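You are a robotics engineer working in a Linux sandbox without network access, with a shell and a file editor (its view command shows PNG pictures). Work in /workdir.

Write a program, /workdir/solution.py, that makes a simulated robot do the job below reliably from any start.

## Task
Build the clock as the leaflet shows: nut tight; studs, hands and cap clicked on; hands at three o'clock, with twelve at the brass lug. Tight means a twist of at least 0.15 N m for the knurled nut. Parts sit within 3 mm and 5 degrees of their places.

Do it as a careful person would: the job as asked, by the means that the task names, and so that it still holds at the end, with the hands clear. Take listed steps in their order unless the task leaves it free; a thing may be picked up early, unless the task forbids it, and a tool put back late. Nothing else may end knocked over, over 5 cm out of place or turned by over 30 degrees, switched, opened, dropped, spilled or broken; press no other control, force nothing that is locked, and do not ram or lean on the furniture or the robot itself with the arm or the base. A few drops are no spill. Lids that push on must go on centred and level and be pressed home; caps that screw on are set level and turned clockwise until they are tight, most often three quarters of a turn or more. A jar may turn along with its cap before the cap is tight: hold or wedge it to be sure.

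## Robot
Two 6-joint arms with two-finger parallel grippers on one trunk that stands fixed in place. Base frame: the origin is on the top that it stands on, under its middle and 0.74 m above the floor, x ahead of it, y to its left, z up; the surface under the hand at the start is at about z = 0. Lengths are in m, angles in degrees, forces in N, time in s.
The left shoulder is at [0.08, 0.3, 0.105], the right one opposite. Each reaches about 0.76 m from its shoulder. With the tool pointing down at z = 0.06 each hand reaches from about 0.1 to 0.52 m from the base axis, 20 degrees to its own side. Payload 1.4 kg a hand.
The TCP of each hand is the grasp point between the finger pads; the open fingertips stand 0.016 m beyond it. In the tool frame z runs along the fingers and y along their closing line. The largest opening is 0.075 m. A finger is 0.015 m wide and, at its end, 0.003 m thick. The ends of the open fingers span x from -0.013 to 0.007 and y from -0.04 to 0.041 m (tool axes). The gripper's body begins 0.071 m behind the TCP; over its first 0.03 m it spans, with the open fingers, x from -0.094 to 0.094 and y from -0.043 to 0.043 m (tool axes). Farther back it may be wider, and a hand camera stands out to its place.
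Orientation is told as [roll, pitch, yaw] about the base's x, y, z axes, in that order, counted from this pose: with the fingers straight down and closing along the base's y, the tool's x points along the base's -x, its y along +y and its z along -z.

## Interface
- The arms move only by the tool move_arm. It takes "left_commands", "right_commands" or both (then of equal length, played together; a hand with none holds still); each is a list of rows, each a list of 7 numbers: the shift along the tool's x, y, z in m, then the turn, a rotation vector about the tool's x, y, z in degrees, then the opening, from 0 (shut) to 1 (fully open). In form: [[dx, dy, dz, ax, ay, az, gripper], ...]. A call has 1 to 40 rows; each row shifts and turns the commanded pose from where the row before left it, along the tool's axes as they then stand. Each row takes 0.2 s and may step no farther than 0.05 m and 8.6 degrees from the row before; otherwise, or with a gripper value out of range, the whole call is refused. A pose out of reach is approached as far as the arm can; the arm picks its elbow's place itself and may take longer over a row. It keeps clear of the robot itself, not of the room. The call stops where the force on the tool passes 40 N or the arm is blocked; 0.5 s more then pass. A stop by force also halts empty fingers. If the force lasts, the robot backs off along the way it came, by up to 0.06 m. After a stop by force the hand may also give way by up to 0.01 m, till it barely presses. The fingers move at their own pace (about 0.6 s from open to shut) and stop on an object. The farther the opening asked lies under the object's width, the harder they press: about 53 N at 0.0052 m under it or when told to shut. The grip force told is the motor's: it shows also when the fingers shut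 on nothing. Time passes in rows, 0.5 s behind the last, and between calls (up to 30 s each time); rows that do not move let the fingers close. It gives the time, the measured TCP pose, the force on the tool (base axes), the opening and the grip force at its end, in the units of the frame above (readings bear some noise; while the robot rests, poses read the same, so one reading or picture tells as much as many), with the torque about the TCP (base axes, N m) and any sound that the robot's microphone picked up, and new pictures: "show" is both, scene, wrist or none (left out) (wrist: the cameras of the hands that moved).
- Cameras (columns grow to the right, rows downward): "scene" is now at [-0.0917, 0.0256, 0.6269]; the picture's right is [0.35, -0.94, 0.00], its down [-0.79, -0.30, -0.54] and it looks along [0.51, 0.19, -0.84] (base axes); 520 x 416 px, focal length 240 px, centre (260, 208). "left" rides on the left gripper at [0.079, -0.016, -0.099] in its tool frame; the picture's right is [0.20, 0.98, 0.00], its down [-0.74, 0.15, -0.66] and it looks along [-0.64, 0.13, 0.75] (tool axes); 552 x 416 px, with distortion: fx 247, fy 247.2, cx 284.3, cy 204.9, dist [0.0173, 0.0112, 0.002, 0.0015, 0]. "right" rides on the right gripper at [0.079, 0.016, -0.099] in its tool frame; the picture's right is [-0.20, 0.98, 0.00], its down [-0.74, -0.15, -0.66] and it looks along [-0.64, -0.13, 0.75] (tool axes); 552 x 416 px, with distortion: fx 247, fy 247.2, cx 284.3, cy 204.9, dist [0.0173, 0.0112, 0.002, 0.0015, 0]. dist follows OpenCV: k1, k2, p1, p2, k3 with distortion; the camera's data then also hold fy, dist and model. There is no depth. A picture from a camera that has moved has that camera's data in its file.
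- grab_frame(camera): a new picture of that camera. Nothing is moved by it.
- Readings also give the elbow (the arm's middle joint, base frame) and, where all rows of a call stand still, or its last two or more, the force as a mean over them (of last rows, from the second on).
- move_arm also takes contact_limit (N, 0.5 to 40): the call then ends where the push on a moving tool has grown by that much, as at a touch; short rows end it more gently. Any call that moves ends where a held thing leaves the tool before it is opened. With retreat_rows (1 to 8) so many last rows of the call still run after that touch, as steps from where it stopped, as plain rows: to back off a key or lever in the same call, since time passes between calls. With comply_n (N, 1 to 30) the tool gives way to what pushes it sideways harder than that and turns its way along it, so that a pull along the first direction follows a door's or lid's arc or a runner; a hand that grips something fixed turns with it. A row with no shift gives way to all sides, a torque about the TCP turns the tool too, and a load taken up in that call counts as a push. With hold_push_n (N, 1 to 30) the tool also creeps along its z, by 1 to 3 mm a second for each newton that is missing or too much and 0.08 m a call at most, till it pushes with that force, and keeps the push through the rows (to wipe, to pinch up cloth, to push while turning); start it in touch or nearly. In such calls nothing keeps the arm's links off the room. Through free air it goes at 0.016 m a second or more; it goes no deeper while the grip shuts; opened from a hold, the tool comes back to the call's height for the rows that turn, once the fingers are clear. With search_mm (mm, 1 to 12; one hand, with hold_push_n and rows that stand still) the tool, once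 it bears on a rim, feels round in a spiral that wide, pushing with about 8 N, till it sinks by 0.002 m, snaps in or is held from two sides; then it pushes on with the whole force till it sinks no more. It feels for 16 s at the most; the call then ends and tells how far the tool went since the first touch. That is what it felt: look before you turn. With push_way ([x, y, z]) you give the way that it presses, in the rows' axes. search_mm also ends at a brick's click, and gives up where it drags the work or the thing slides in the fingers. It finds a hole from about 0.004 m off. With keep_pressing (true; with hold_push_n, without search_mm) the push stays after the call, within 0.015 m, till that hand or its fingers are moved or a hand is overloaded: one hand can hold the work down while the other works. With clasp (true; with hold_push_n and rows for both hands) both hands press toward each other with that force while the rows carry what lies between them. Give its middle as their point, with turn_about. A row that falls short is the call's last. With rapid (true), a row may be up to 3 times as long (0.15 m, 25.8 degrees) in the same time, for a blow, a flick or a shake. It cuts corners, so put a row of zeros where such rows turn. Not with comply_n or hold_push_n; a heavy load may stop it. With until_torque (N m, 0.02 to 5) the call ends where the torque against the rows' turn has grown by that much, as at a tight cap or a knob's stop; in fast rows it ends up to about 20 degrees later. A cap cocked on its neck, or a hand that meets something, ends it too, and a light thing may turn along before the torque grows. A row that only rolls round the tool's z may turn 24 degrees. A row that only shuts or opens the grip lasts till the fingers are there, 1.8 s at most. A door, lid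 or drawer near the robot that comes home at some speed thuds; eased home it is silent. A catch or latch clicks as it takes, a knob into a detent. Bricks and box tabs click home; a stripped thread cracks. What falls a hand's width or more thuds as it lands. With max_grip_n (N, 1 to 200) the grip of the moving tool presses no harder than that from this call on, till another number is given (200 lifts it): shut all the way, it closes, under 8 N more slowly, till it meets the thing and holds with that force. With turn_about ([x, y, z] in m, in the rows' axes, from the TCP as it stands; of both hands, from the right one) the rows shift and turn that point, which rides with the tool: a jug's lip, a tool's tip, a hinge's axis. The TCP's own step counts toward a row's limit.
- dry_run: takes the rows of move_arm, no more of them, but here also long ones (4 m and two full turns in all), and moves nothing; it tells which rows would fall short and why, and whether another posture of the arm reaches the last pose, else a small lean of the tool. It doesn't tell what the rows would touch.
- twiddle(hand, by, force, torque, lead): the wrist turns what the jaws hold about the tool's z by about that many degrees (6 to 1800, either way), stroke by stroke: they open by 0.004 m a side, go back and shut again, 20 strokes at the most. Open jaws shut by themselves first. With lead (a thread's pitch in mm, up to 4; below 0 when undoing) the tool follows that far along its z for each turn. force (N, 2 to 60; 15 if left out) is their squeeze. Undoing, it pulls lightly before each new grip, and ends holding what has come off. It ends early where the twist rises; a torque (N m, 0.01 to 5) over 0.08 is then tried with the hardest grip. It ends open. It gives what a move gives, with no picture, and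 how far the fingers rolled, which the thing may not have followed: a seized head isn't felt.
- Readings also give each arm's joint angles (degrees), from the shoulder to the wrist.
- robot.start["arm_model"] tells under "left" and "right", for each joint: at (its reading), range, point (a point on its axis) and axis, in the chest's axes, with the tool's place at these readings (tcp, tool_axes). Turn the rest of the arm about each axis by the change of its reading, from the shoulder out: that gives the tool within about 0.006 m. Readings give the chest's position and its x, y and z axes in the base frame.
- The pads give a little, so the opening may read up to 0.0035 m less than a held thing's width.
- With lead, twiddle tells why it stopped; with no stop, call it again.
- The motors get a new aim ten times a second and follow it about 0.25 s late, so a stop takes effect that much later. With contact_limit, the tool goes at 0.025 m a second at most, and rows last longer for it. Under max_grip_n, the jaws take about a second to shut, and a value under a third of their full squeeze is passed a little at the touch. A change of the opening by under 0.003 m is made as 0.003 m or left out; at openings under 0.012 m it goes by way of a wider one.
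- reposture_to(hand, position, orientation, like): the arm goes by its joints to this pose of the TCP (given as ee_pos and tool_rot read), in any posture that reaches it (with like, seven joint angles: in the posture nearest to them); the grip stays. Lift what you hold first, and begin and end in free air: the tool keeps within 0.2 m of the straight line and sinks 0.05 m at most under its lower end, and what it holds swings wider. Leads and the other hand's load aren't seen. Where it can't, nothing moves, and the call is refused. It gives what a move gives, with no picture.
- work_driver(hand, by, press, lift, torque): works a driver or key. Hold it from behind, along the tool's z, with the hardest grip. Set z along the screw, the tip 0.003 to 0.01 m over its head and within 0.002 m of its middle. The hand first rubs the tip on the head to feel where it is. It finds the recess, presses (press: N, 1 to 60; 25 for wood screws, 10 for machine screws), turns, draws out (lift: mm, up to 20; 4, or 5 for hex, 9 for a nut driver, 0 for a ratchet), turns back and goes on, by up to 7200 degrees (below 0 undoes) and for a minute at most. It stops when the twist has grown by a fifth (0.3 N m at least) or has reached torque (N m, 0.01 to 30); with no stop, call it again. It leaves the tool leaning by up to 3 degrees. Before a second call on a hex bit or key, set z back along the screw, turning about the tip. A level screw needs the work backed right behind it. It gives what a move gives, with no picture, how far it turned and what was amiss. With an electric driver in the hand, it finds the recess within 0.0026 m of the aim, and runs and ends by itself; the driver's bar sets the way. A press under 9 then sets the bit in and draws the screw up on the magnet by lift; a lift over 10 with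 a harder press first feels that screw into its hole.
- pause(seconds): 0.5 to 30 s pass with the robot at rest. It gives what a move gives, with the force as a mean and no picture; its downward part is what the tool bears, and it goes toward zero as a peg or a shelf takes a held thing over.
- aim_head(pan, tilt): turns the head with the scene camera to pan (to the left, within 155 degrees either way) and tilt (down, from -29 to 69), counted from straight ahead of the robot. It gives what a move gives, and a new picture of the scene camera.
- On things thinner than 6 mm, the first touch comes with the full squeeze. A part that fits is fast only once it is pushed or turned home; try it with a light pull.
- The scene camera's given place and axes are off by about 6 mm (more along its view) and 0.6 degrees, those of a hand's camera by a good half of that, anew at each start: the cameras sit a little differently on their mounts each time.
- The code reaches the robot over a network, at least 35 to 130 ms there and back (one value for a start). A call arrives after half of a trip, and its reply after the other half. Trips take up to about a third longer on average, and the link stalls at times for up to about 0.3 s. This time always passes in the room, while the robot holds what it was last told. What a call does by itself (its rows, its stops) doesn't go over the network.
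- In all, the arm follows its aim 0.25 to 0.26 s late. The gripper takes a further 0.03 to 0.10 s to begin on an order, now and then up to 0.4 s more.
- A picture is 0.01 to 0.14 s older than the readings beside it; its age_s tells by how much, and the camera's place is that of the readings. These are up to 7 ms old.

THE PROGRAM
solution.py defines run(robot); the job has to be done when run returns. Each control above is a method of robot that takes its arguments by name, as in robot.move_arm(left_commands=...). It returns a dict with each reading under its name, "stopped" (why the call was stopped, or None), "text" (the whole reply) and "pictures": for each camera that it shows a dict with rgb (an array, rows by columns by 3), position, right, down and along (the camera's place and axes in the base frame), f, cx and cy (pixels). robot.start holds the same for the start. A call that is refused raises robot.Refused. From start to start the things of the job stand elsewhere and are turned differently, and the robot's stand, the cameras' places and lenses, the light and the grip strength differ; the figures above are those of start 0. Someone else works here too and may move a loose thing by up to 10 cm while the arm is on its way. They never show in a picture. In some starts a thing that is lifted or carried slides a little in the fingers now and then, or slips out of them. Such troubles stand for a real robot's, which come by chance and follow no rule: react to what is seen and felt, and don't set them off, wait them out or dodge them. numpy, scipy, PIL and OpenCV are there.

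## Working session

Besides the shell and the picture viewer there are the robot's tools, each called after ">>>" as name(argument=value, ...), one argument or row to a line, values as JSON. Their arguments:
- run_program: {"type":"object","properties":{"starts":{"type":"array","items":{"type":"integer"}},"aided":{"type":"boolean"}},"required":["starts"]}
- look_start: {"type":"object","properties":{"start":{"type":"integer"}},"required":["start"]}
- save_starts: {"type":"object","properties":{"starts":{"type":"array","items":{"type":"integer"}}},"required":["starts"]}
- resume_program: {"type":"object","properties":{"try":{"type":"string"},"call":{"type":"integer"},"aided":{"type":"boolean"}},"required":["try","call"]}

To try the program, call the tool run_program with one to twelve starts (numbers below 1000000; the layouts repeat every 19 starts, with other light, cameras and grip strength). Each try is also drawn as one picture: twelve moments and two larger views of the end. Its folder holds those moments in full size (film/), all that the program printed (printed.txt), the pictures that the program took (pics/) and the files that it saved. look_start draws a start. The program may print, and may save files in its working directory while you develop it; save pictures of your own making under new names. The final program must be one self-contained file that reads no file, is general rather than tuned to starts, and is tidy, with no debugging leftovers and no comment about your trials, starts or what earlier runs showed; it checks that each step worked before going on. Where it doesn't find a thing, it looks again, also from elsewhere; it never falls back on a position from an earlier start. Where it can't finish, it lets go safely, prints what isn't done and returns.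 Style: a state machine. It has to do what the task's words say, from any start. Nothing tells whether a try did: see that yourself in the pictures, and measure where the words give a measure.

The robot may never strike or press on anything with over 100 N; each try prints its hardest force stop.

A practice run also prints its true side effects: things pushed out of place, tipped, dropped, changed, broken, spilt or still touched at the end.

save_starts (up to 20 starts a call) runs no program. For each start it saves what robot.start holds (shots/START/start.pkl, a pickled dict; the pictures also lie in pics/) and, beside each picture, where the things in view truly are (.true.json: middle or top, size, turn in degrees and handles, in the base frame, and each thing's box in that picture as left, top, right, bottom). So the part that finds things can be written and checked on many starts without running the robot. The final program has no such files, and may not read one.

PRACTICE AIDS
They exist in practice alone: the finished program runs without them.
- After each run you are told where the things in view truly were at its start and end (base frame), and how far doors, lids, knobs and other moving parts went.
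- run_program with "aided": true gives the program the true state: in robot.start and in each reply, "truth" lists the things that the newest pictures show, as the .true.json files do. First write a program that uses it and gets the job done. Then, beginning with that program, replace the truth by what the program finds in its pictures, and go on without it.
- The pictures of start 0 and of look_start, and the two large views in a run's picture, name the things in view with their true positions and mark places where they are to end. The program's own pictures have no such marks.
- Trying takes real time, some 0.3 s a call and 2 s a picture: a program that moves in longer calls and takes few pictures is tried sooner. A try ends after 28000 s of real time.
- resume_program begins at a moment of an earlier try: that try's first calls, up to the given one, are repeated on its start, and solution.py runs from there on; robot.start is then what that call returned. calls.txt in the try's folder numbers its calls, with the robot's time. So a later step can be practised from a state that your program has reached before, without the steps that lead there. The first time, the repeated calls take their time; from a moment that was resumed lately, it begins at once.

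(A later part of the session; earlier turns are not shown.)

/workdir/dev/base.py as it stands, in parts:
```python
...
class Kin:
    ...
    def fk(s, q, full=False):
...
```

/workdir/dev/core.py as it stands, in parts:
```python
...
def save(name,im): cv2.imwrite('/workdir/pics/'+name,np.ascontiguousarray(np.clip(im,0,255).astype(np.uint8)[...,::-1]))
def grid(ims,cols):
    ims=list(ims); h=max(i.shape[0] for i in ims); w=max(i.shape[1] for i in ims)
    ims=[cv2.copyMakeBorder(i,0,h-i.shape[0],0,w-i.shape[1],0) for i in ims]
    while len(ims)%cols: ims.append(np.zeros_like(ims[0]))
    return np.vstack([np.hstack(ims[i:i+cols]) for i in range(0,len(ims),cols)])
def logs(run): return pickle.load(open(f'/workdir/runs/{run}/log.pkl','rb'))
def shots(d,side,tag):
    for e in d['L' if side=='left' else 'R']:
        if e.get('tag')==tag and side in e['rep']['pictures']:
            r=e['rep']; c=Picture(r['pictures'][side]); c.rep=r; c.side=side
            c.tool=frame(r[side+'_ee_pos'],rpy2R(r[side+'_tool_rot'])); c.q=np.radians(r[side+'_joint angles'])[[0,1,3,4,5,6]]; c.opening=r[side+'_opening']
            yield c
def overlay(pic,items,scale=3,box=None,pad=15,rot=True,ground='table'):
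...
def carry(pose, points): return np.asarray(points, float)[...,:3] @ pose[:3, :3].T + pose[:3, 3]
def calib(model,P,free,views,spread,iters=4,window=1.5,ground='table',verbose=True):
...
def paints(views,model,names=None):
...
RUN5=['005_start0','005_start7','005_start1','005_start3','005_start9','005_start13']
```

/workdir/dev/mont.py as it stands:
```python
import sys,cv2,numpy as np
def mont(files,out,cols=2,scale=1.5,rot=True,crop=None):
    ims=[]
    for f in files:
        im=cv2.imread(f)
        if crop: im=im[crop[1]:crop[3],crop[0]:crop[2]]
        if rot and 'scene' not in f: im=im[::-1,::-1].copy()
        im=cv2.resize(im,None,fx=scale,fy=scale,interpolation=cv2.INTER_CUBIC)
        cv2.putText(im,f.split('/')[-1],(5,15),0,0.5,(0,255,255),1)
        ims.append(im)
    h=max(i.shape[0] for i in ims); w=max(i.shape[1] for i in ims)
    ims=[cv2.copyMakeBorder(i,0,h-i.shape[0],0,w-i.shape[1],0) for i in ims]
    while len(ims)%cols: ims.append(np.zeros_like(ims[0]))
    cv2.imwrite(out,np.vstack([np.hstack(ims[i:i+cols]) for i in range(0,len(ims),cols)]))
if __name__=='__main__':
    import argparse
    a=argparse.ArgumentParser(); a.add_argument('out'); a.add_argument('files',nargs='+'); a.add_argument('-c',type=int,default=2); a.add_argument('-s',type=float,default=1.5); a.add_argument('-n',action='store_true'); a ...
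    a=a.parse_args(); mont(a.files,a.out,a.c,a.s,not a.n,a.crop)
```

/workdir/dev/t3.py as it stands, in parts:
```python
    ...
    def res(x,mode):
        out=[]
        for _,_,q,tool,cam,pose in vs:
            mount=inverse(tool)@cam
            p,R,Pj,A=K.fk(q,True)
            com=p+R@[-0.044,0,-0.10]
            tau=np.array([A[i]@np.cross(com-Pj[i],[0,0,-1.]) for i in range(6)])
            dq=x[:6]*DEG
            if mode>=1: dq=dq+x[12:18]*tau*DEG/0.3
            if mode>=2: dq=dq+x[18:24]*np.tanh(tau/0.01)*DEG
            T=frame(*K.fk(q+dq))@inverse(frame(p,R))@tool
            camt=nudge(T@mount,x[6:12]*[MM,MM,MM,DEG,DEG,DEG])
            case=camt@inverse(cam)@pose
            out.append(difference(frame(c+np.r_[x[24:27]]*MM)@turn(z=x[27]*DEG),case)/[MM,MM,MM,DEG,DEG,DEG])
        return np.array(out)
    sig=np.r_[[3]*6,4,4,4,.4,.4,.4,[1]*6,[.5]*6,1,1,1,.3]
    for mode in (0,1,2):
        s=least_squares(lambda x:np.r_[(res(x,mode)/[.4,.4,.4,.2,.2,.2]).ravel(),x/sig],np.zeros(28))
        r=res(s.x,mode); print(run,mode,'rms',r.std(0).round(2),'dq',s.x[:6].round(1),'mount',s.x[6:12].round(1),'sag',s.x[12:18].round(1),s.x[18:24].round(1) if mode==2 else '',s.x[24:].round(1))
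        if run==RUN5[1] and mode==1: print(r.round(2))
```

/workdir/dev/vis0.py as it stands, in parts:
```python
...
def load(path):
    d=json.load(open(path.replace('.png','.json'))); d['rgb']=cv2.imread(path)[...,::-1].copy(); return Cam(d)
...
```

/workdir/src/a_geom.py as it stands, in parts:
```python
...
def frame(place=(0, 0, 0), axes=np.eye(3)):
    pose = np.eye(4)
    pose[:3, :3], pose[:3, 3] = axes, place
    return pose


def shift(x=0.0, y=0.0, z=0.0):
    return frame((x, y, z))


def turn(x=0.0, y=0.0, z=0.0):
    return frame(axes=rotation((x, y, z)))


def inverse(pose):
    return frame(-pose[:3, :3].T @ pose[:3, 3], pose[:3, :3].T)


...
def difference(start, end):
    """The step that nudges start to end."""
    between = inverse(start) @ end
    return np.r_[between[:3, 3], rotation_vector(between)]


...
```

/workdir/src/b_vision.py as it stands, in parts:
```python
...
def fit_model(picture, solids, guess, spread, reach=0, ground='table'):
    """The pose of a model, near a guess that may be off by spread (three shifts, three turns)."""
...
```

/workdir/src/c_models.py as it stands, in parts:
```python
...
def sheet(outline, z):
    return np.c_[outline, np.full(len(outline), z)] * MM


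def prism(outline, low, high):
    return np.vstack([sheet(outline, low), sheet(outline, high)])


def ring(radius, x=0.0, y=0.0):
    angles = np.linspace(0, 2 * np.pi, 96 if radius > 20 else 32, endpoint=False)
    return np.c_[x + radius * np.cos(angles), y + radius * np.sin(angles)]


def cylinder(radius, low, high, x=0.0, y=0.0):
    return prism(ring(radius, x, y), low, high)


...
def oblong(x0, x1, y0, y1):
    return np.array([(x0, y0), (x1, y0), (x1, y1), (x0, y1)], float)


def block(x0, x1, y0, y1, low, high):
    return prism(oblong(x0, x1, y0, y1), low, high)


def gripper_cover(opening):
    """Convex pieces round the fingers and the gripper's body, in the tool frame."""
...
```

```bash
cd /workdir/dev; cat > t4.py <<'EOF'
from core import *
P,V=pickle.load(open('case.pkl','rb'))
for run in ['005_start13','005_start9']:
    st=logs(run)['start']; K=OldKin(st,'left'); vs=[v for v in V if v[0]==run]
    c=vs[0][1]; print(run,c,st['chest position'],st['chest axes'],K.pt[0])
    for _,_,q,tool,cam,pose in vs:
        print(np.degrees(q).round(0),(difference(frame(c),pose)/[MM,MM,MM,DEG,DEG,DEG]).round(1), (difference(frame(*K.fk(q)),tool)/[MM,MM,MM,DEG,DEG,DEG]).round(1), (inverse(tool)@cam)[:3,3]*1000)
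EOF
python t4.py
```

```text
005_start13 [0.337 0.15  0.   ] [0.0001, 0.0001, 0.1052] [[1.0, 0.0, 0.0], [0.0, 1.0, 0.0], [0.0, 0.0, 1.0]] [0.0601 0.3001 0.0643]
[29. 19. 81. 80. 90. -1.] [-11.8   8.4   2.    1.6   5.1  -2. ] [-0.   0.  -0.2 -0.  -0.  -0. ] [ 78.8356 -17.1124 -99.2   ]
[ 29.  16. 100.  65.  90.  -2.] [-7.4  7.  -0.5  1.5  5.2 -2. ] [-0.4  0.   0.1 -0.  -0.1 -0. ] [ 78.9411 -16.9464 -99.488 ]
[ 26.  15. 101.  65.  90.  41.] [-5.8  3.3 -0.7  1.1  5.3 -2. ] [-0.1  0.2  0.4  0.   0.  -0. ] [ 79.3942 -16.7091 -99.2205]
[ 24.  11. 105.  64.  90.  89.] [-2.7  2.7 -2.1  1.1  5.3 -2. ] [ 0.4  0.   0.1  0.  -0.  -0. ] [ 79.3439 -16.3388 -99.5239]
[29. 16. 99. 65. 90. -1.] [-8.4  5.7 -0.3  1.6  5.1 -2.3] [ 0.3  0.4 -0.  -0.  -0.  -0. ] [ 78.8409 -17.0579 -99.1378]
[ 31.  15. 101.  65.  90. -44.] [-7.7 10.3 -1.2  1.7  4.9 -2.2] [ 0.1 -0.1 -0.   0.  -0.  -0. ] [ 78.5966 -16.8648 -99.097 ]
[ 33.  11. 106.  64.  90. -87.] [-5.3 12.6 -2.9  1.8  4.7 -2.4] [-0.3 -0.   0.2  0.  -0.  -0. ] [ 78.2877 -16.1002 -99.3356]
[29. 16. 99. 65. 90. -2.] [-7.5  7.  -0.4  1.5  5.2 -2. ] [ 0.1 -0.4  0.1 -0.   0.1 -0. ] [ 79.0307 -16.7536 -99.0247]
[ 28. -10. 121.  48.  89.  -2.] [-10.1   6.6 -11.3   2.3   4.6  -2.4] [-0.2  0.1 -0.  -0.  -0.1 -0. ] [ 78.8112 -16.8955 -99.1755]
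[29. 34. 76. 85. 90. -1.] [-7.5  5.8  8.2  1.1  5.8 -1.7] [ 0.   0.   0.1  0.  -0.  -0. ] [ 78.9272 -16.7066 -99.4491]
[ 38.  22.  92.  68. 110.   8.] [-6.1 11.2  1.   2.9  5.5 -2. ] [ 0.5  0.2  0.3 -0.   0.1  0.1] [ 78.6812 -17.0497 -99.3373]
[ 20.  23.  91.  70.  71. -11.] [-6.6  2.5  4.7  0.   4.7 -1.9] [ 0.4 -0.2  0.1  0.1  0.   0. ] [ 78.7447 -16.5007 -99.2069]
005_start9 [0.337 0.15  0.   ] [0.0, -0.0001, 0.1051] [[1.0, 0.0, 0.0], [0.0, 1.0, 0.0], [0.0, 0.0, 1.0]] [0.06   0.2999 0.0642]
[29. 19. 81. 80. 90. -2.] [-7.2 -1.8  1.9 -0.5  0.   0.9] [0.5 0.1 0.2 0.  0.  0.1] [ 79.3104 -16.5769 -99.3152]
[28. 16. 99. 65. 90. -2.] [-7.  -1.1  2.2 -0.5 -0.   0.9] [ 0.1  0.   0.2 -0.   0.1 -0. ] [ 79.7222 -16.3785 -99.2448]
[ 26.  15. 101.  65.  90.  41.] [-4.4 -6.4  2.  -0.5 -0.3  0.9] [ 0.   0.1  0.2 -0.1  0.  -0. ] [ 79.4896 -16.1279 -99.1858]
[ 24.  11. 105.  64.  90.  89.] [ 1.5 -7.6  2.  -0.2 -0.4  1. ] [-0.  -0.2 -0.4  0.1 -0.  -0. ] [ 79.2166 -15.9021 -99.2518]
[28. 16. 99. 65. 90. -2.] [-8.1 -2.5  1.8 -0.6  0.1  0.6] [ 0.1  0.5 -0.1 -0.   0.  -0. ] [ 79.6075 -16.7894 -99.1099]
[ 31.  15. 101.  65.  90. -44.] [-6.2  2.7  2.6 -0.6  0.2  0.6] [ 0.1 -0.3  0.4  0.1  0.1 -0. ] [ 79.3974 -16.8386 -99.6988]
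[ 33.  11. 105.  64.  90. -87.] [-1.2  5.1  2.3 -0.4  0.2  0.6] [-0.1  0.1  0.  -0.  -0.  -0. ] [ 78.8155 -16.6564 -99.3141]
[ 29.  16. 100.  65.  90.  -2.] [-7.2 -1.3  1.9 -0.6  0.   0.9] [ 0.4  0.2 -0.1  0.  -0.  -0.1] [ 79.2969 -16.6073 -99.2166]
[ 28.  -9. 121.  49.  90.  -2.] [-6.1 -2.1  0.7 -0.9  0.   0.9] [-0.1 -0.1  0.1 -0.   0.  -0. ] [ 79.5894 -16.3374 -99.5191]
[29. 34. 76. 85. 90. -2.] [-9.  -1.5  3.9 -0.3  0.3  0.7] [-0.2  0.2 -0.2 -0.  -0.1  0. ] [ 79.476  -16.4227 -99.1429]
[ 38.  22.  92.  69. 110.   8.] [-7.7 -3.1  1.1 -0.7 -0.3  0.6] [-0.   0.3  0.1  0.  -0.1 -0. ] [ 79.2516 -16.8352 -99.5616]
[ 20.  22.  91.  70.  70. -11.] [-8.4 -0.5  3.2 -0.5  0.4  1. ] [ 0.1 -0.  -0.  -0.  -0.   0. ] [ 79.4978 -16.3578 -99.1602]
```

```bash
cd /workdir/dev; sed -i 's/sig=np.r_\[\[3\]\*6,4,4,4,.4,.4,.4,\[1\]\*6,\[.5\]\*6,1,1,1,.3\]/sig=np.r_[[3]*6,4,4,4,.4,.4,.4,[1]*6,[.5]*6,20,20,20,.3]/; s/if run==RUN5\[1\] and mode==1/if run==RUN5[5] and mode==1/; s/for mode in (0,1,2)/for mode in (0,1)/' t3.py; python t3.py
```

```text
005_start0 0 rms [0.43 0.53 0.35 0.11 0.14 0.14] dq [ 0.1 -0.3  0.4 -0.1  0.4  1.2] mount [ 1.7  1.5 -6.5 -0.3  0.  -0.1] sag [ 0.  0.  0.  0. -0. -0.]  [-1.4 -1.2  3.   0. ]
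005_start0 1 rms [0.38 0.42 0.25 0.08 0.1  0.14] dq [ 0.  -0.3  0.5 -0.3  0.4  1.2] mount [ 1.7  0.1 -4.9 -0.3  0.  -0.1] sag [ 0.   0.1 -0.1  1.8  0.4  0. ]  [-1.1 -1.1 -0.1  0. ]
005_start7 0 rms [0.54 0.37 0.31 0.13 0.11 0.12] dq [ 0.2 -0.1  1.  -1.8 -0.4  5.6] mount [-0.5  1.3  3.  -0.  -0.1 -0.2] sag [-0. -0.  0.  0. -0. -0.]  [ 1.4 -5.  -1.   0. ]
005_start7 1 rms [0.5  0.35 0.24 0.1  0.1  0.12] dq [ 0.  -0.5  1.2 -1.7 -0.4  5.4] mount [-0.5  0.6  3.7 -0.  -0.1 -0.2] sag [-0.   0.3 -0.2  1.4  0.1  0. ]  [ 2.  -4.2 -1.5  0. ]
005_start1 0 rms [0.6  0.59 0.32 0.12 0.13 0.14] dq [-0.3 -0.2  0.5  0.7 -0.3  1.9] mount [ 4.   1.9 -1.2  0.4  0.2 -0. ] sag [ 0. -0. -0. -0.  0.  0.]  [-4.2 -1.3  2.5  0. ]
005_start1 1 rms [0.44 0.56 0.22 0.12 0.09 0.14] dq [-0.3 -0.5  0.4  0.8 -0.3  1.9] mount [ 4.   0.6  0.2  0.4  0.2 -0. ] sag [-0.   0.3 -0.1  1.8  0.2 -0. ]  [-4.1 -1.2  0.9  0. ]
005_start3 0 rms [0.44 0.41 0.22 0.12 0.1  0.14] dq [ 0.   0.   0.4 -0.3 -0.9  1.9] mount [-0.4  2.  -2.7  0.2 -0.1 -0.1] sag [ 0.  0.  0. -0.  0.  0.]  [-1.3 -3.1  0.8  0. ]
005_start3 1 rms [0.41 0.4  0.19 0.1  0.09 0.14] dq [-0.  -0.2  0.6 -0.3 -0.9  1.9] mount [-0.4  1.3 -1.9  0.2 -0.1 -0.1] sag [-0.   0.2 -0.2  1.1  0.6 -0. ]  [-1.3 -2.9  0.1  0. ]
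005_start9 0 rms [0.66 0.55 0.41 0.07 0.14 0.17] dq [-0.3 -0.3  1.  -0.5  0.2 -1.1] mount [1.4 5.4 3.7 0.1 0.3 0.2] sag [-0.  0. -0.  0. -0. -0.]  [-1.8  2.2  0.4 -0. ]
005_start9 1 rms [0.5  0.44 0.3  0.09 0.1  0.17] dq [-0.3 -0.9  1.2 -0.4  0.2 -1.1] mount [1.4 4.2 4.9 0.1 0.3 0.2] sag [ 0.   0.4 -0.4  2.2 -0.2  0. ]  [-2.1  2.5 -0.6 -0. ]
005_start13 0 rms [0.49 0.44 0.29 0.12 0.13 0.15] dq [ 0.5  0.1 -0.3 -4.9  1.3  2.4] mount [ 3.7  2.   1.7 -0.1  0.  -0.2] sag [ 0. -0.  0.  0. -0. -0.]  [21.4 -3.5 -1.  -0. ]
005_start13 1 rms [0.4  0.4  0.18 0.11 0.12 0.15] dq [ 0.5 -1.1  0.4 -4.7  1.3  2.4] mount [ 3.7  1.4  2.4 -0.1  0.  -0.2] sag [-0.   0.7 -0.5  1.5  0.7 -0. ]  [19.8 -2.7 -0.6 -0. ]
[[ 0.36 -0.27  0.25  0.05 -0.01  0.14]
 [ 0.32  0.77 -0.11  0.    0.02  0.09]
 [ 0.23  0.21 -0.21 -0.08 -0.04  0.13]
 [ 0.58 -0.03 -0.12  0.1  -0.09  0.18]
 [-0.55 -0.53  0.    0.04 -0.03 -0.22]
 [-0.16 -0.2  -0.19 -0.09 -0.01 -0.1 ]
 [ 0.16 -0.58  0.11 -0.08 -0.2  -0.32]
 [ 0.25  0.7  -0.07 -0.01  0.06  0.1 ]
 [-0.41  0.18 -0.08  0.02 -0.07 -0.  ]
 [-0.83  0.02  0.43  0.13  0.3   0.01]
 [-0.1  -0.12 -0.04  0.19 -0.1  -0.09]
 [ 0.17 -0.13  0.04 -0.24  0.14  0.07]]
```

```bash
cd /workdir/dev; cat > t5.py <<'EOF'
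from core import *
def model(P,p):
    globals().update(P); S=[]; h=p.opening/2/MM+go
    for s in (-1,1):
        pts=[(xn,0,zt-1.5),(xn-1.5,0,zt),(xf,0,zt),(xn,t0,zt-1.5),(xn-1.5,t0,zt),(xf,t0,zt),(xn2,0,-10),(xf2,0,-10),(xn3,t1,-10),(xf2,t2,-10)]
        S.append(Solid(np.array([(x,s*(h+y),z) for x,y,z in pts])*MM,'black'))
    return S
def upper(opening):
    pieces=[block(-90,20,-65,65,-100,-58)]
    sections=[(-10,-30,10),(-30,-48,18),(-60,-60,30)]
    for side in (-1,1):
        for pair in zip(sections,sections[1:]):
            pieces.append(np.array([(x,side*(opening/2/MM+y),z) for z,far,thick in pair for x in (9,far) for y in (-2,thick)])*MM)
    return pieces
P=dict(go=0,xn=6.5,zt=15,xf=-5,t0=3.3,xn2=6.5,xf2=-27,xn3=6.5,t1=8.3,t2=6)
if __name__=='__main__':
  views=[]
  for run in RUN5:
    d=logs(run)
    for side in ('left','right'):
      for tag in ('finger','board','movement','face'):
        for k,p in enumerate(shots(d,side,tag)):
            if tag!='finger' and k>0: continue
            p.cover=[carry(p.tool,x) for x in upper(p.opening)]
            f=fit_model(p,model(P,p),p.tool,[.004]*3+[.003]*3,reach=16)
            p._slopes=None; p.run=run; p.tag=tag; views.append([p,f.pose])
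  P=calib(model,P,[k for k in P if k not in('xn','zt')],views,[.004]*3+[.001]*3,6,2.0)
  paints(views,lambda p:model(P,p))
  for p,v in views:
    f=fit_model(p,model(P,p),p.tool,[.004]*3+[.001]*3,reach=16)
    if p.run in RUN5[:3]: print(p.run,p.side,p.tag,p.opening,round(f.quality,2),(difference(p.tool,f.pose)/[MM,MM,MM,DEG,DEG,DEG]).round(1))
  save('a.png',grid([overlay(p,[(model(P,p),v)],3,pad=30) for p,v in [views[i] for i in (0,1,2,4,5,6)]],3))
EOF
python t5.py
```

```text
q 0.831 0.57 {'go': 0.29, 'xf': -5.1, 't0': 2.84, 'xn2': 6.5, 'xf2': -26.37, 'xn3': 6.1, 't1': 7.18, 't2': 7.5}
q 0.913 0.55 {'go': 0.21, 'xf': -5.42, 't0': 2.4, 'xn2': 6.5, 'xf2': -26.76, 'xn3': 5.88, 't1': 7.05, 't2': 8.96}
black [[37, 39, 33], [46, 48, 41], [53, 56, 49]]
005_start0 left finger 0.0749 1.0 [-2.2 -1.6  3.6  0.  -0.  -0. ]
005_start0 left finger 0.0381 1.0 [-2.1 -1.8  3.8  0.   0.  -0. ]
005_start0 left finger 0.0 0.76 [-2.3 -1.9 -1.1  0.  -0.  -0. ]
005_start0 left face 0.0749 0.71 [-2.3 -1.5  4.   0.  -0.  -0. ]
005_start0 right finger 0.0749 0.99 [ 1.1  5.5  0.6  0.   0.  -0. ]
005_start0 right finger 0.0381 0.99 [ 0.7  5.3  1.7  0.   0.  -0. ]
005_start0 right finger 0.0 0.83 [-1.5  4.8 -0.4  0.   0.   0. ]
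005_start0 right board 0.0749 0.82 [ 0.2  5.7  1.   0.   0.  -0. ]
005_start0 right movement 0.0749 0.99 [ 0.4  6.2  0.4  0.   0.  -0. ]
005_start7 left finger 0.075 0.99 [ 2.9 -0.2 -2.3 -0.   0.   0. ]
005_start7 left finger 0.038 1.0 [ 2.9 -0.3 -2.1 -0.   0.   0. ]
005_start7 left finger 0.0 0.85 [-1.1  0.8 -0.8 -0.   0.   0. ]
005_start7 left face 0.075 0.89 [ 2.9 -0.1 -2.9 -0.   0.   0. ]
005_start7 right finger 0.075 1.0 [ 4.  -0.1  0.7 -0.  -0.   0. ]
005_start7 right finger 0.038 1.0 [ 4.1 -0.1  0.8 -0.  -0.   0. ]
005_start7 right finger 0.0 0.87 [ 1.  -0.6  0.8 -0.   0.  -0. ]
005_start7 right board 0.075 0.93 [ 4.5  0.   1.  -0.  -0.   0. ]
005_start7 right movement 0.075 1.0 [ 3.7 -0.   0.7 -0.  -0.   0. ]
005_start1 left finger 0.075 1.0 [-0.8 -5.1  0.3 -0.  -0.   0. ]
005_start1 left finger 0.038 1.0 [-0.7 -5.2  0.2 -0.  -0.  -0. ]
005_start1 left finger 0.0 0.77 [-3.  -4.9 -1.2  0.   0.  -0. ]
005_start1 left face 0.0747 0.78 [-0.6 -5.4 -0.1  0.  -0.  -0. ]
005_start1 right finger 0.075 1.0 [ 2.   0.7 -0.9  0.  -0.  -0. ]
005_start1 right finger 0.038 1.0 [ 2.4  0.5 -1.   0.   0.  -0. ]
005_start1 right finger 0.0 0.84 [-1.  -0.5 -0.6 -0.   0.  -0. ]
005_start1 right board 0.0747 0.86 [ 2.5  1.2 -1.3  0.  -0.  -0. ]
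005_start1 right movement 0.0747 0.91 [ 1.9  1.  -1.5  0.  -0.  -0. ]
```

View /workdir/pics/a.png

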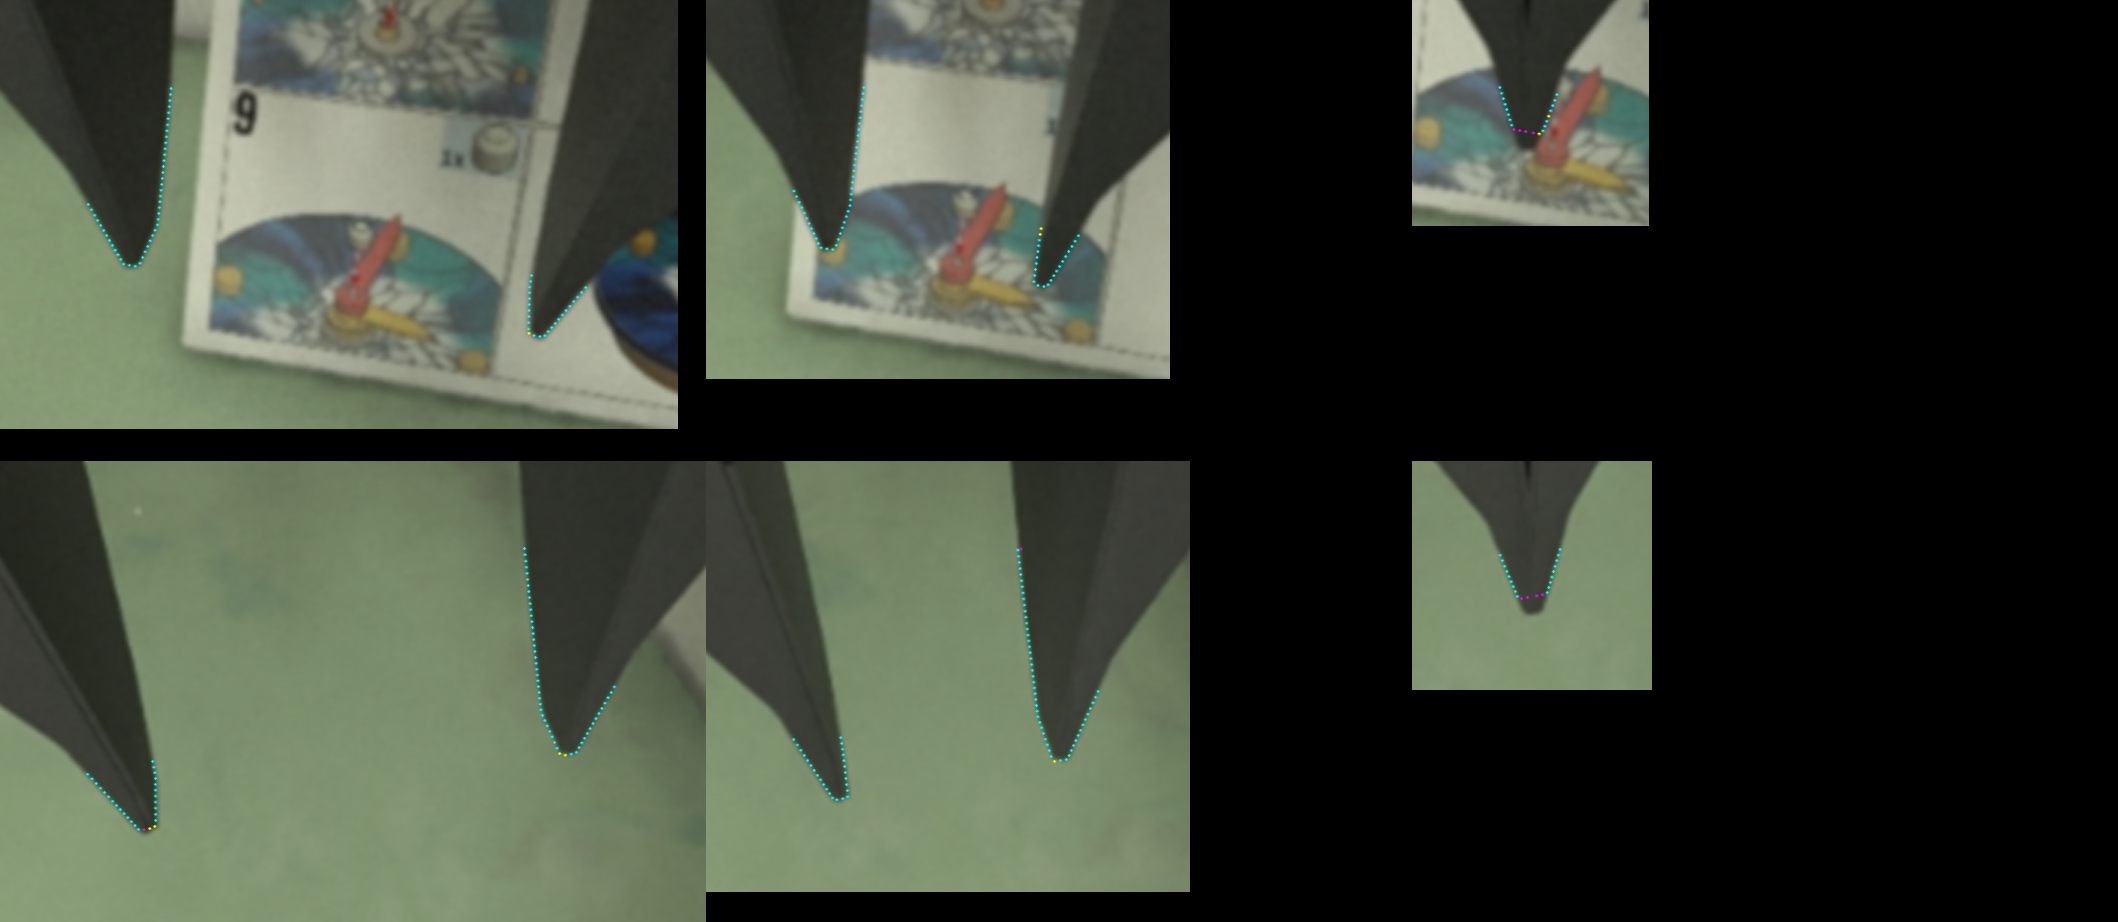

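```bash
cd /workdir/dev; sed -i 's/mount=inverse(tool)@cam$/mount=inverse(tool)@cam if FIX==0 else inverse(vs[0][3])@vs[0][4]/; s/for mode in (0,1):/for mode,FIX in ((1,0),(1,1)):/; s/if run==RUN5\[5\] and mode==1/if 0/' t3.py; python t3.py | cut -c1-130;  cd ..; P=runs/005_start0/pics;  python dev/mont.py pics/a.png $P/032_right.png $P/034_right.png $P/037_right.png $P/040_right.png -c 2 -s 2.6 --crop 110 0 470 300
```

```text
005_start0 1 rms [0.38 0.42 0.25 0.08 0.1  0.14] dq [ 0.  -0.3  0.5 -0.3  0.4  1.2] mount [ 1.7  0.1 -4.9 -0.3  0.  -0.1] sag [ 0.
005_start0 1 rms [0.42 0.41 0.26 0.08 0.11 0.13] dq [ 0.1 -0.4  0.4 -0.5  0.3  1.2] mount [ 2.2  0.8 -4.9 -0.3  0.1 -0. ] sag [0. 
005_start7 1 rms [0.5  0.35 0.24 0.1  0.1  0.12] dq [ 0.  -0.5  1.2 -1.7 -0.4  5.4] mount [-0.5  0.6  3.7 -0.  -0.1 -0.2] sag [-0.
005_start7 1 rms [0.44 0.35 0.26 0.11 0.1  0.13] dq [-0.1 -0.2  1.1 -1.8 -0.3  5.3] mount [ 0.1  0.2  3.2 -0.1 -0.1 -0.2] sag [ 0.
005_start1 1 rms [0.44 0.56 0.22 0.12 0.09 0.14] dq [-0.3 -0.5  0.4  0.8 -0.3  1.9] mount [ 4.   0.6  0.2  0.4  0.2 -0. ] sag [-0.
005_start1 1 rms [0.47 0.48 0.22 0.12 0.1  0.14] dq [-0.4 -0.7  0.5  0.9 -0.3  1.8] mount [ 4.5  0.7  0.1  0.3  0.2 -0.1] sag [ 0.
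005_start3 1 rms [0.41 0.4  0.19 0.1  0.09 0.14] dq [-0.  -0.2  0.6 -0.3 -0.9  1.9] mount [-0.4  1.3 -1.9  0.2 -0.1 -0.1] sag [-0.
005_start3 1 rms [0.41 0.41 0.17 0.1  0.1  0.14] dq [-0.1 -0.4  0.4 -0.1 -0.9  1.8] mount [-0.8  1.7 -1.7  0.2 -0.1 -0.1] sag [-0.
005_start9 1 rms [0.5  0.44 0.3  0.09 0.1  0.17] dq [-0.3 -0.9  1.2 -0.4  0.2 -1.1] mount [1.4 4.2 4.9 0.1 0.3 0.2] sag [ 0.   0.4
005_start9 1 rms [0.48 0.44 0.21 0.09 0.11 0.18] dq [-0.3 -0.9  1.1 -0.3  0.2 -1.2] mount [ 1.5  4.7  4.8 -0.   0.2  0.2] sag [-0.
005_start13 1 rms [0.4  0.4  0.18 0.11 0.12 0.15] dq [ 0.5 -1.1  0.4 -4.7  1.3  2.4] mount [ 3.7  1.4  2.4 -0.1  0.  -0.2] sag [-0
005_start13 1 rms [0.43 0.39 0.17 0.12 0.13 0.15] dq [ 0.6 -0.9  0.3 -5.   1.3  2.5] mount [ 4.5  1.7  2.1 -0.1  0.1 -0.1] sag [-0
```

View /workdir/pics/a.png

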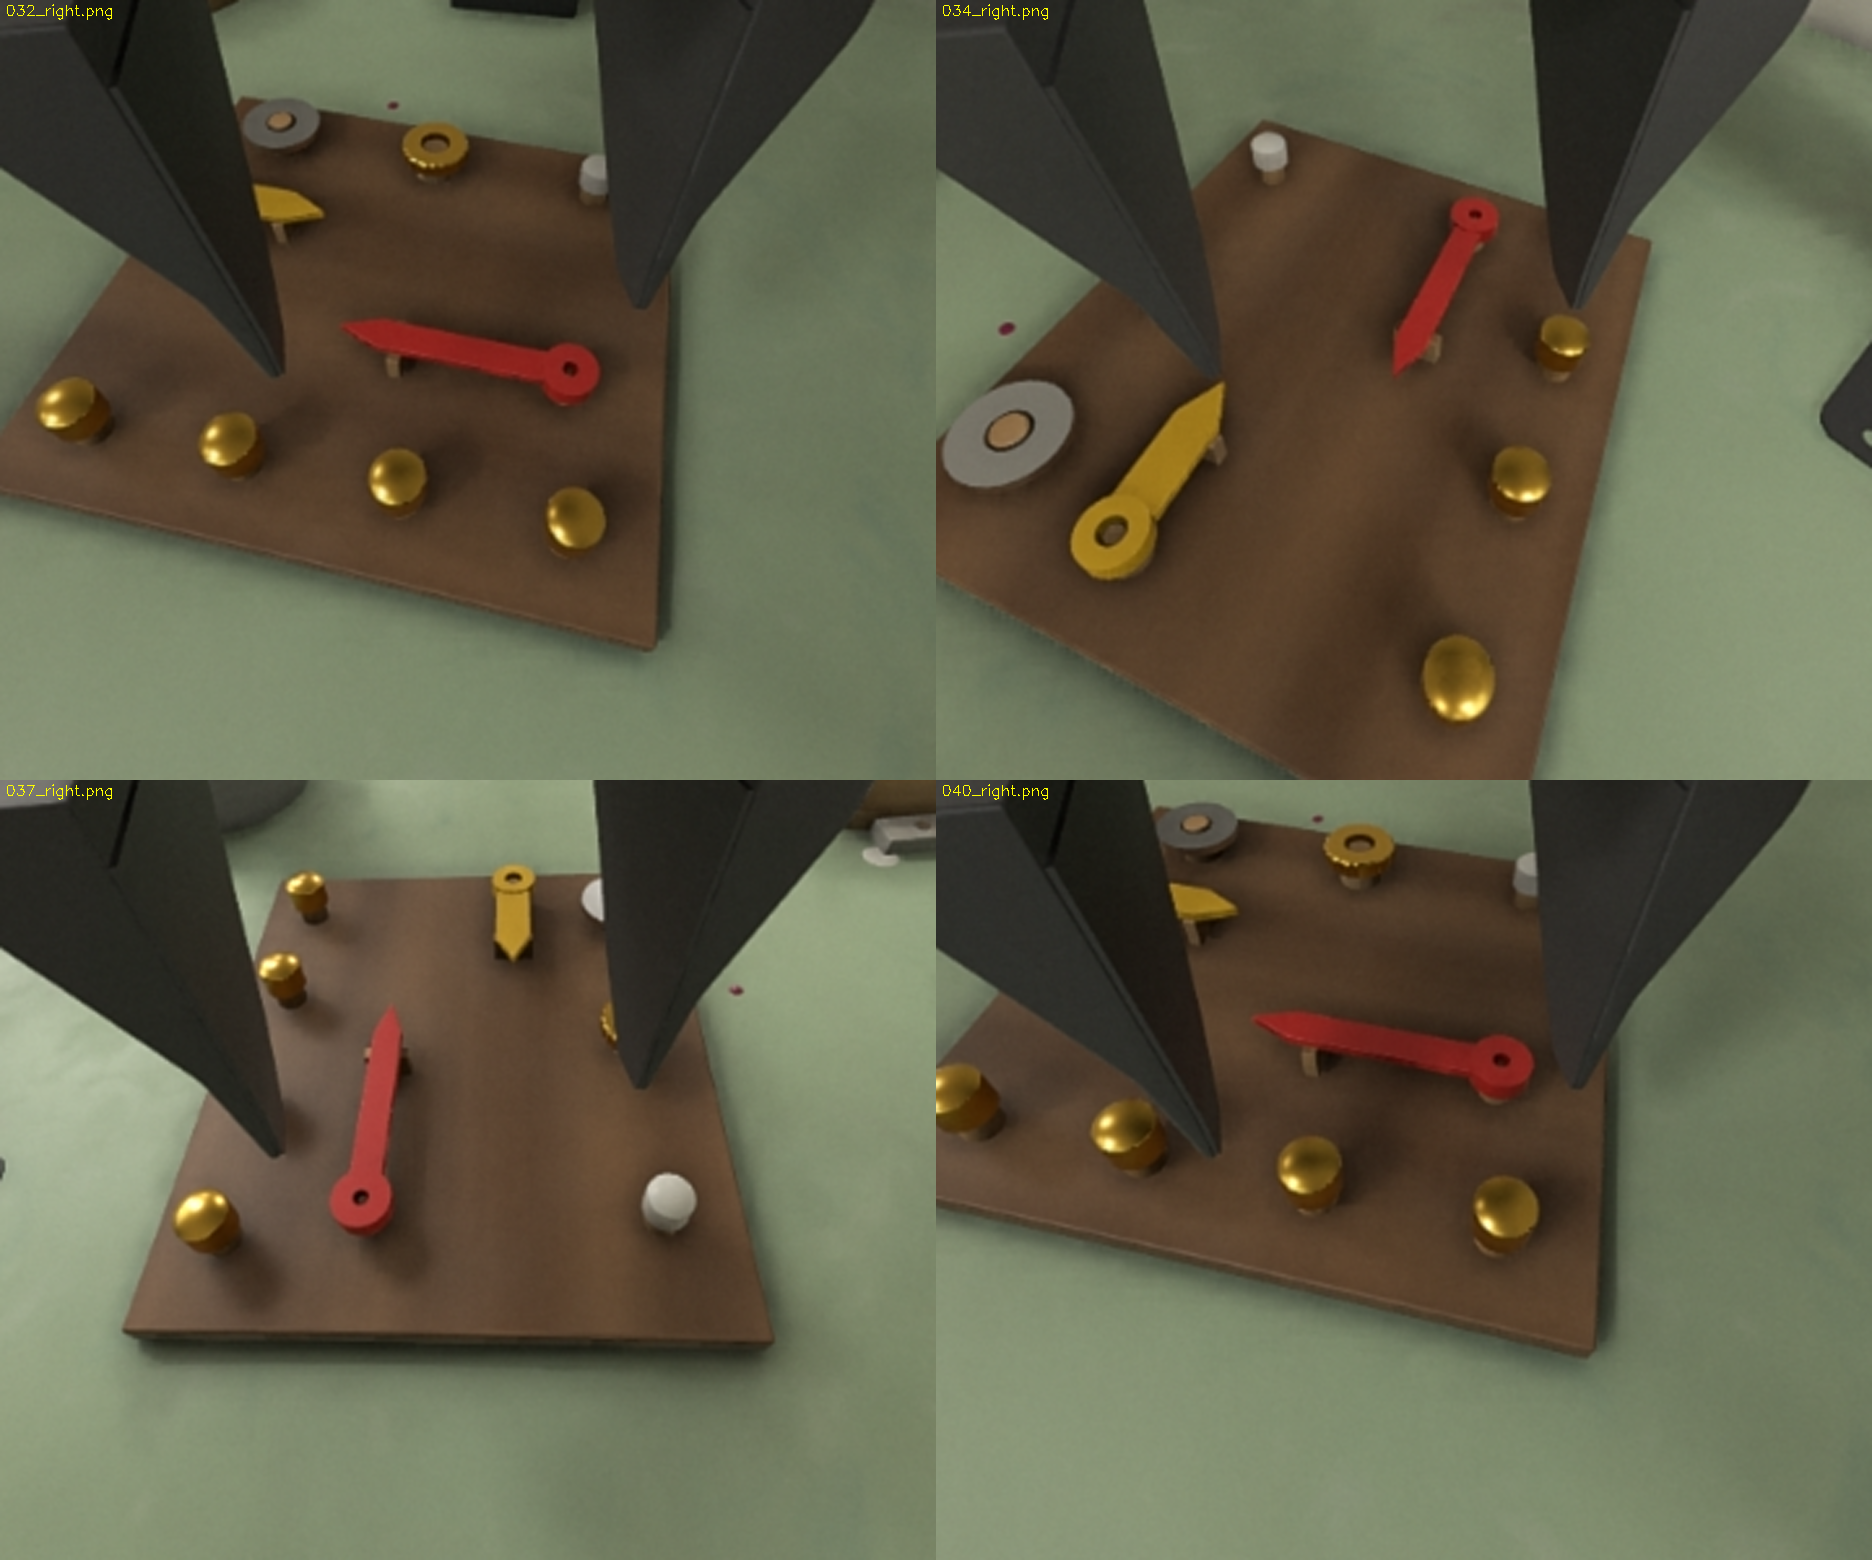

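```bash
cd /workdir/dev; cat > t6.py <<'EOF'
from core import *
def hand(x,y,s,R,L,L1,w,z0,z1,b,paint,first):
    arm=Solid(prism(np.array([(x,y-w),(x+s*L1,y-w),(x+s*L,y),(x+s*L1,y+w),(x,y+w)]),b+z0,b+z1),paint)
    return [Solid(cylinder(R,b,b+6,x,y),paint),arm]
def model(P,p=None):
    globals().update(P)
    S=[Solid(block(-bx,bx,-by,by,0,bz),'bside',False),Solid(sheet(oblong(-bx,bx,-by,by),bz),'board')]
    S.append(Solid(cylinder(wr,b,b+3,-wx,wy),'grey'))
    S.append(Solid(cylinder(nr,b,b+6,0,wy),'gold'))
    S.append(Solid(np.vstack([cylinder(cr,b,b+ch,wx,wy),sheet(ring(cr2,wx,wy),b+ch2)]),'white'))
    S+=hand(hx,hy,1,hr,hL,hL1,hw,hz0,hz1,b,'yellow',0)+hand(mx,my,-1,mr,mL,mL1,mw,mz0,mz1,b,'red',0)
    for x in (-s1,-s2,s2,s1): S.append(Solid(np.vstack([cylinder(sr,b,b+sh,x,sy),sheet(ring(sr2,x,sy),b+sh2)]),'gold'))
    return S
P=dict(bx=90,by=81.5,bz=8,b=16,wr=14,wx=60,wy=58.7,nr=12,cr=6,ch=8,cr2=3,ch2=10,hx=-70,hy=19,hr=8,hL=42,hL1=32,hw=5,hz0=1,hz1=3,mx=60,my=-21,mr=8,mL=68,mL1=56,mw=4,mz0=4,mz1=6,s1=65,s2=21.7,sy=-61.3,sr=7,sh=8,sr2=4,sh2=10.5)
PAINT.update(board=np.array([80,62,42.]),bside=np.array([60,56,38.]),gold=np.array([125,100,30.]),yellow=np.array([150,125,35.]),red=np.array([140,42,35.]),white=np.array([165,168,155.]))
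if __name__=='__main__':
  views=[]
  for run in RUN5:
    d=logs(run); T={t['name']:t for t in d['start']['truth']}; t=T['peg board']
    G=shift(*t['centre'][:2])@turn(z=t['yaw']*DEG)
    for k,p in enumerate(shots(d,'right','board')):
        p.cover=[carry(p.tool,x) for x in gripper_cover(p.opening)]
        f=max((fit_model(p,model(P),G@turn(z=a*DEG),[.01,.01,.01,.03,.03,.03],reach=45) for a in (-6,-3,0,3,6)),key=lambda f:f.quality)
        print(round(f.quality,2),end=' ')
        p._slopes=None; p.run=run; p.c=G
        if f.quality>0.45: views.append([p,f.pose])
  P=calib(model,P,[k for k in P if k not in('bx','b')],views,[.005]*3+[.03]*3,8,2.0)
  paints(views,lambda p:model(P))
  pickle.dump((P,[(p.run,p.c,p.q,p.tool,p.pose,v) for p,v in views]),open('board.pkl','wb'))
  save('a.png',grid([overlay(p,[(model(P),v)],2.5) for p,v in [views[i] for i in (1,2,4,10)]],2))
EOF
python t6.py
```

```text
0.68 0.68 0.81 0.68 0.85 0.68 0.7 0.8 0.78 0.76 0.75 0.59 0.88 0.87 0.82 0.75 0.81 0.75 0.77 0.73 0.7 0.78 0.73 0.82 0.73 0.78 0.71 0.69 0.71 0.77 0.71 0.75 0.69 0.68 0.8 0.8 0.8 0.8 0.68 0.81 0.79 q 0.748 0.59 {'by': 81.54, 'bz': 7.23, 'wr': 13.79, 'wx': 60.09, 'wy': 58.52, 'nr': 11.29, 'cr': 6.11, 'ch': 7.45, 'cr2': 3.69, 'ch2': 10.12, 'hx': -69.93, 'hy': 18.32, 'hr': 8.13, 'hL': 41.98, 'hL1': 30.5, 'hw': 6.02, 'hz0': 2.5, 'hz1': 4.5, 'mx': 59.9, 'my': -21.49, 'mr': 7.93, 'mL': 67.89, 'mL1': 55.33, 'mw': 4.44, 'mz0': 2.5, 'mz1': 4.87, 's1': 65.84, 's2': 21.97, 'sy': -61.47, 'sr': 6.68, 'sh': 8.97, 'sr2': 5.06, 'sh2': 10.31}
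q 0.893 0.73 {'by': 81.48, 'bz': 7.13, 'wr': 13.36, 'wx': 60.14, 'wy': 58.78, 'nr': 10.99, 'cr': 6.21, 'ch': 6.72, 'cr2': 5.14, 'ch2': 8.26, 'hx': -70.0, 'hy': 18.39, 'hr': 8.07, 'hL': 41.86, 'hL1': 30.09, 'hw': 5.96, 'hz0': 2.28, 'hz1': 5.06, 'mx': 59.93, 'my': -21.38, 'mr': 7.92, 'mL': 68.25, 'mL1': 55.46, 'mw': 4.55, 'mz0': 1.88, 'mz1': 4.63, 's1': 65.94, 's2': 21.95, 'sy': -61.36, 'sr': 6.76, 'sh': 8.83, 'sr2': 6.02, 'sh2': 9.47}
board [[74, 57, 39], [83, 65, 43], [88, 68, 47]]
grey [[97, 94, 82], [119, 120, 106], [130, 131, 115]]
gold [[94, 73, 21], [108, 84, 26], [122, 96, 34]]
white [[109, 110, 97], [136, 139, 121], [156, 160, 142]]
yellow [[145, 121, 32], [171, 143, 41], [181, 151, 66]]
red [[133, 37, 31], [145, 43, 35], [156, 52, 46]]
bside [[41, 40, 26], [67, 60, 41], [80, 83, 63]]
```

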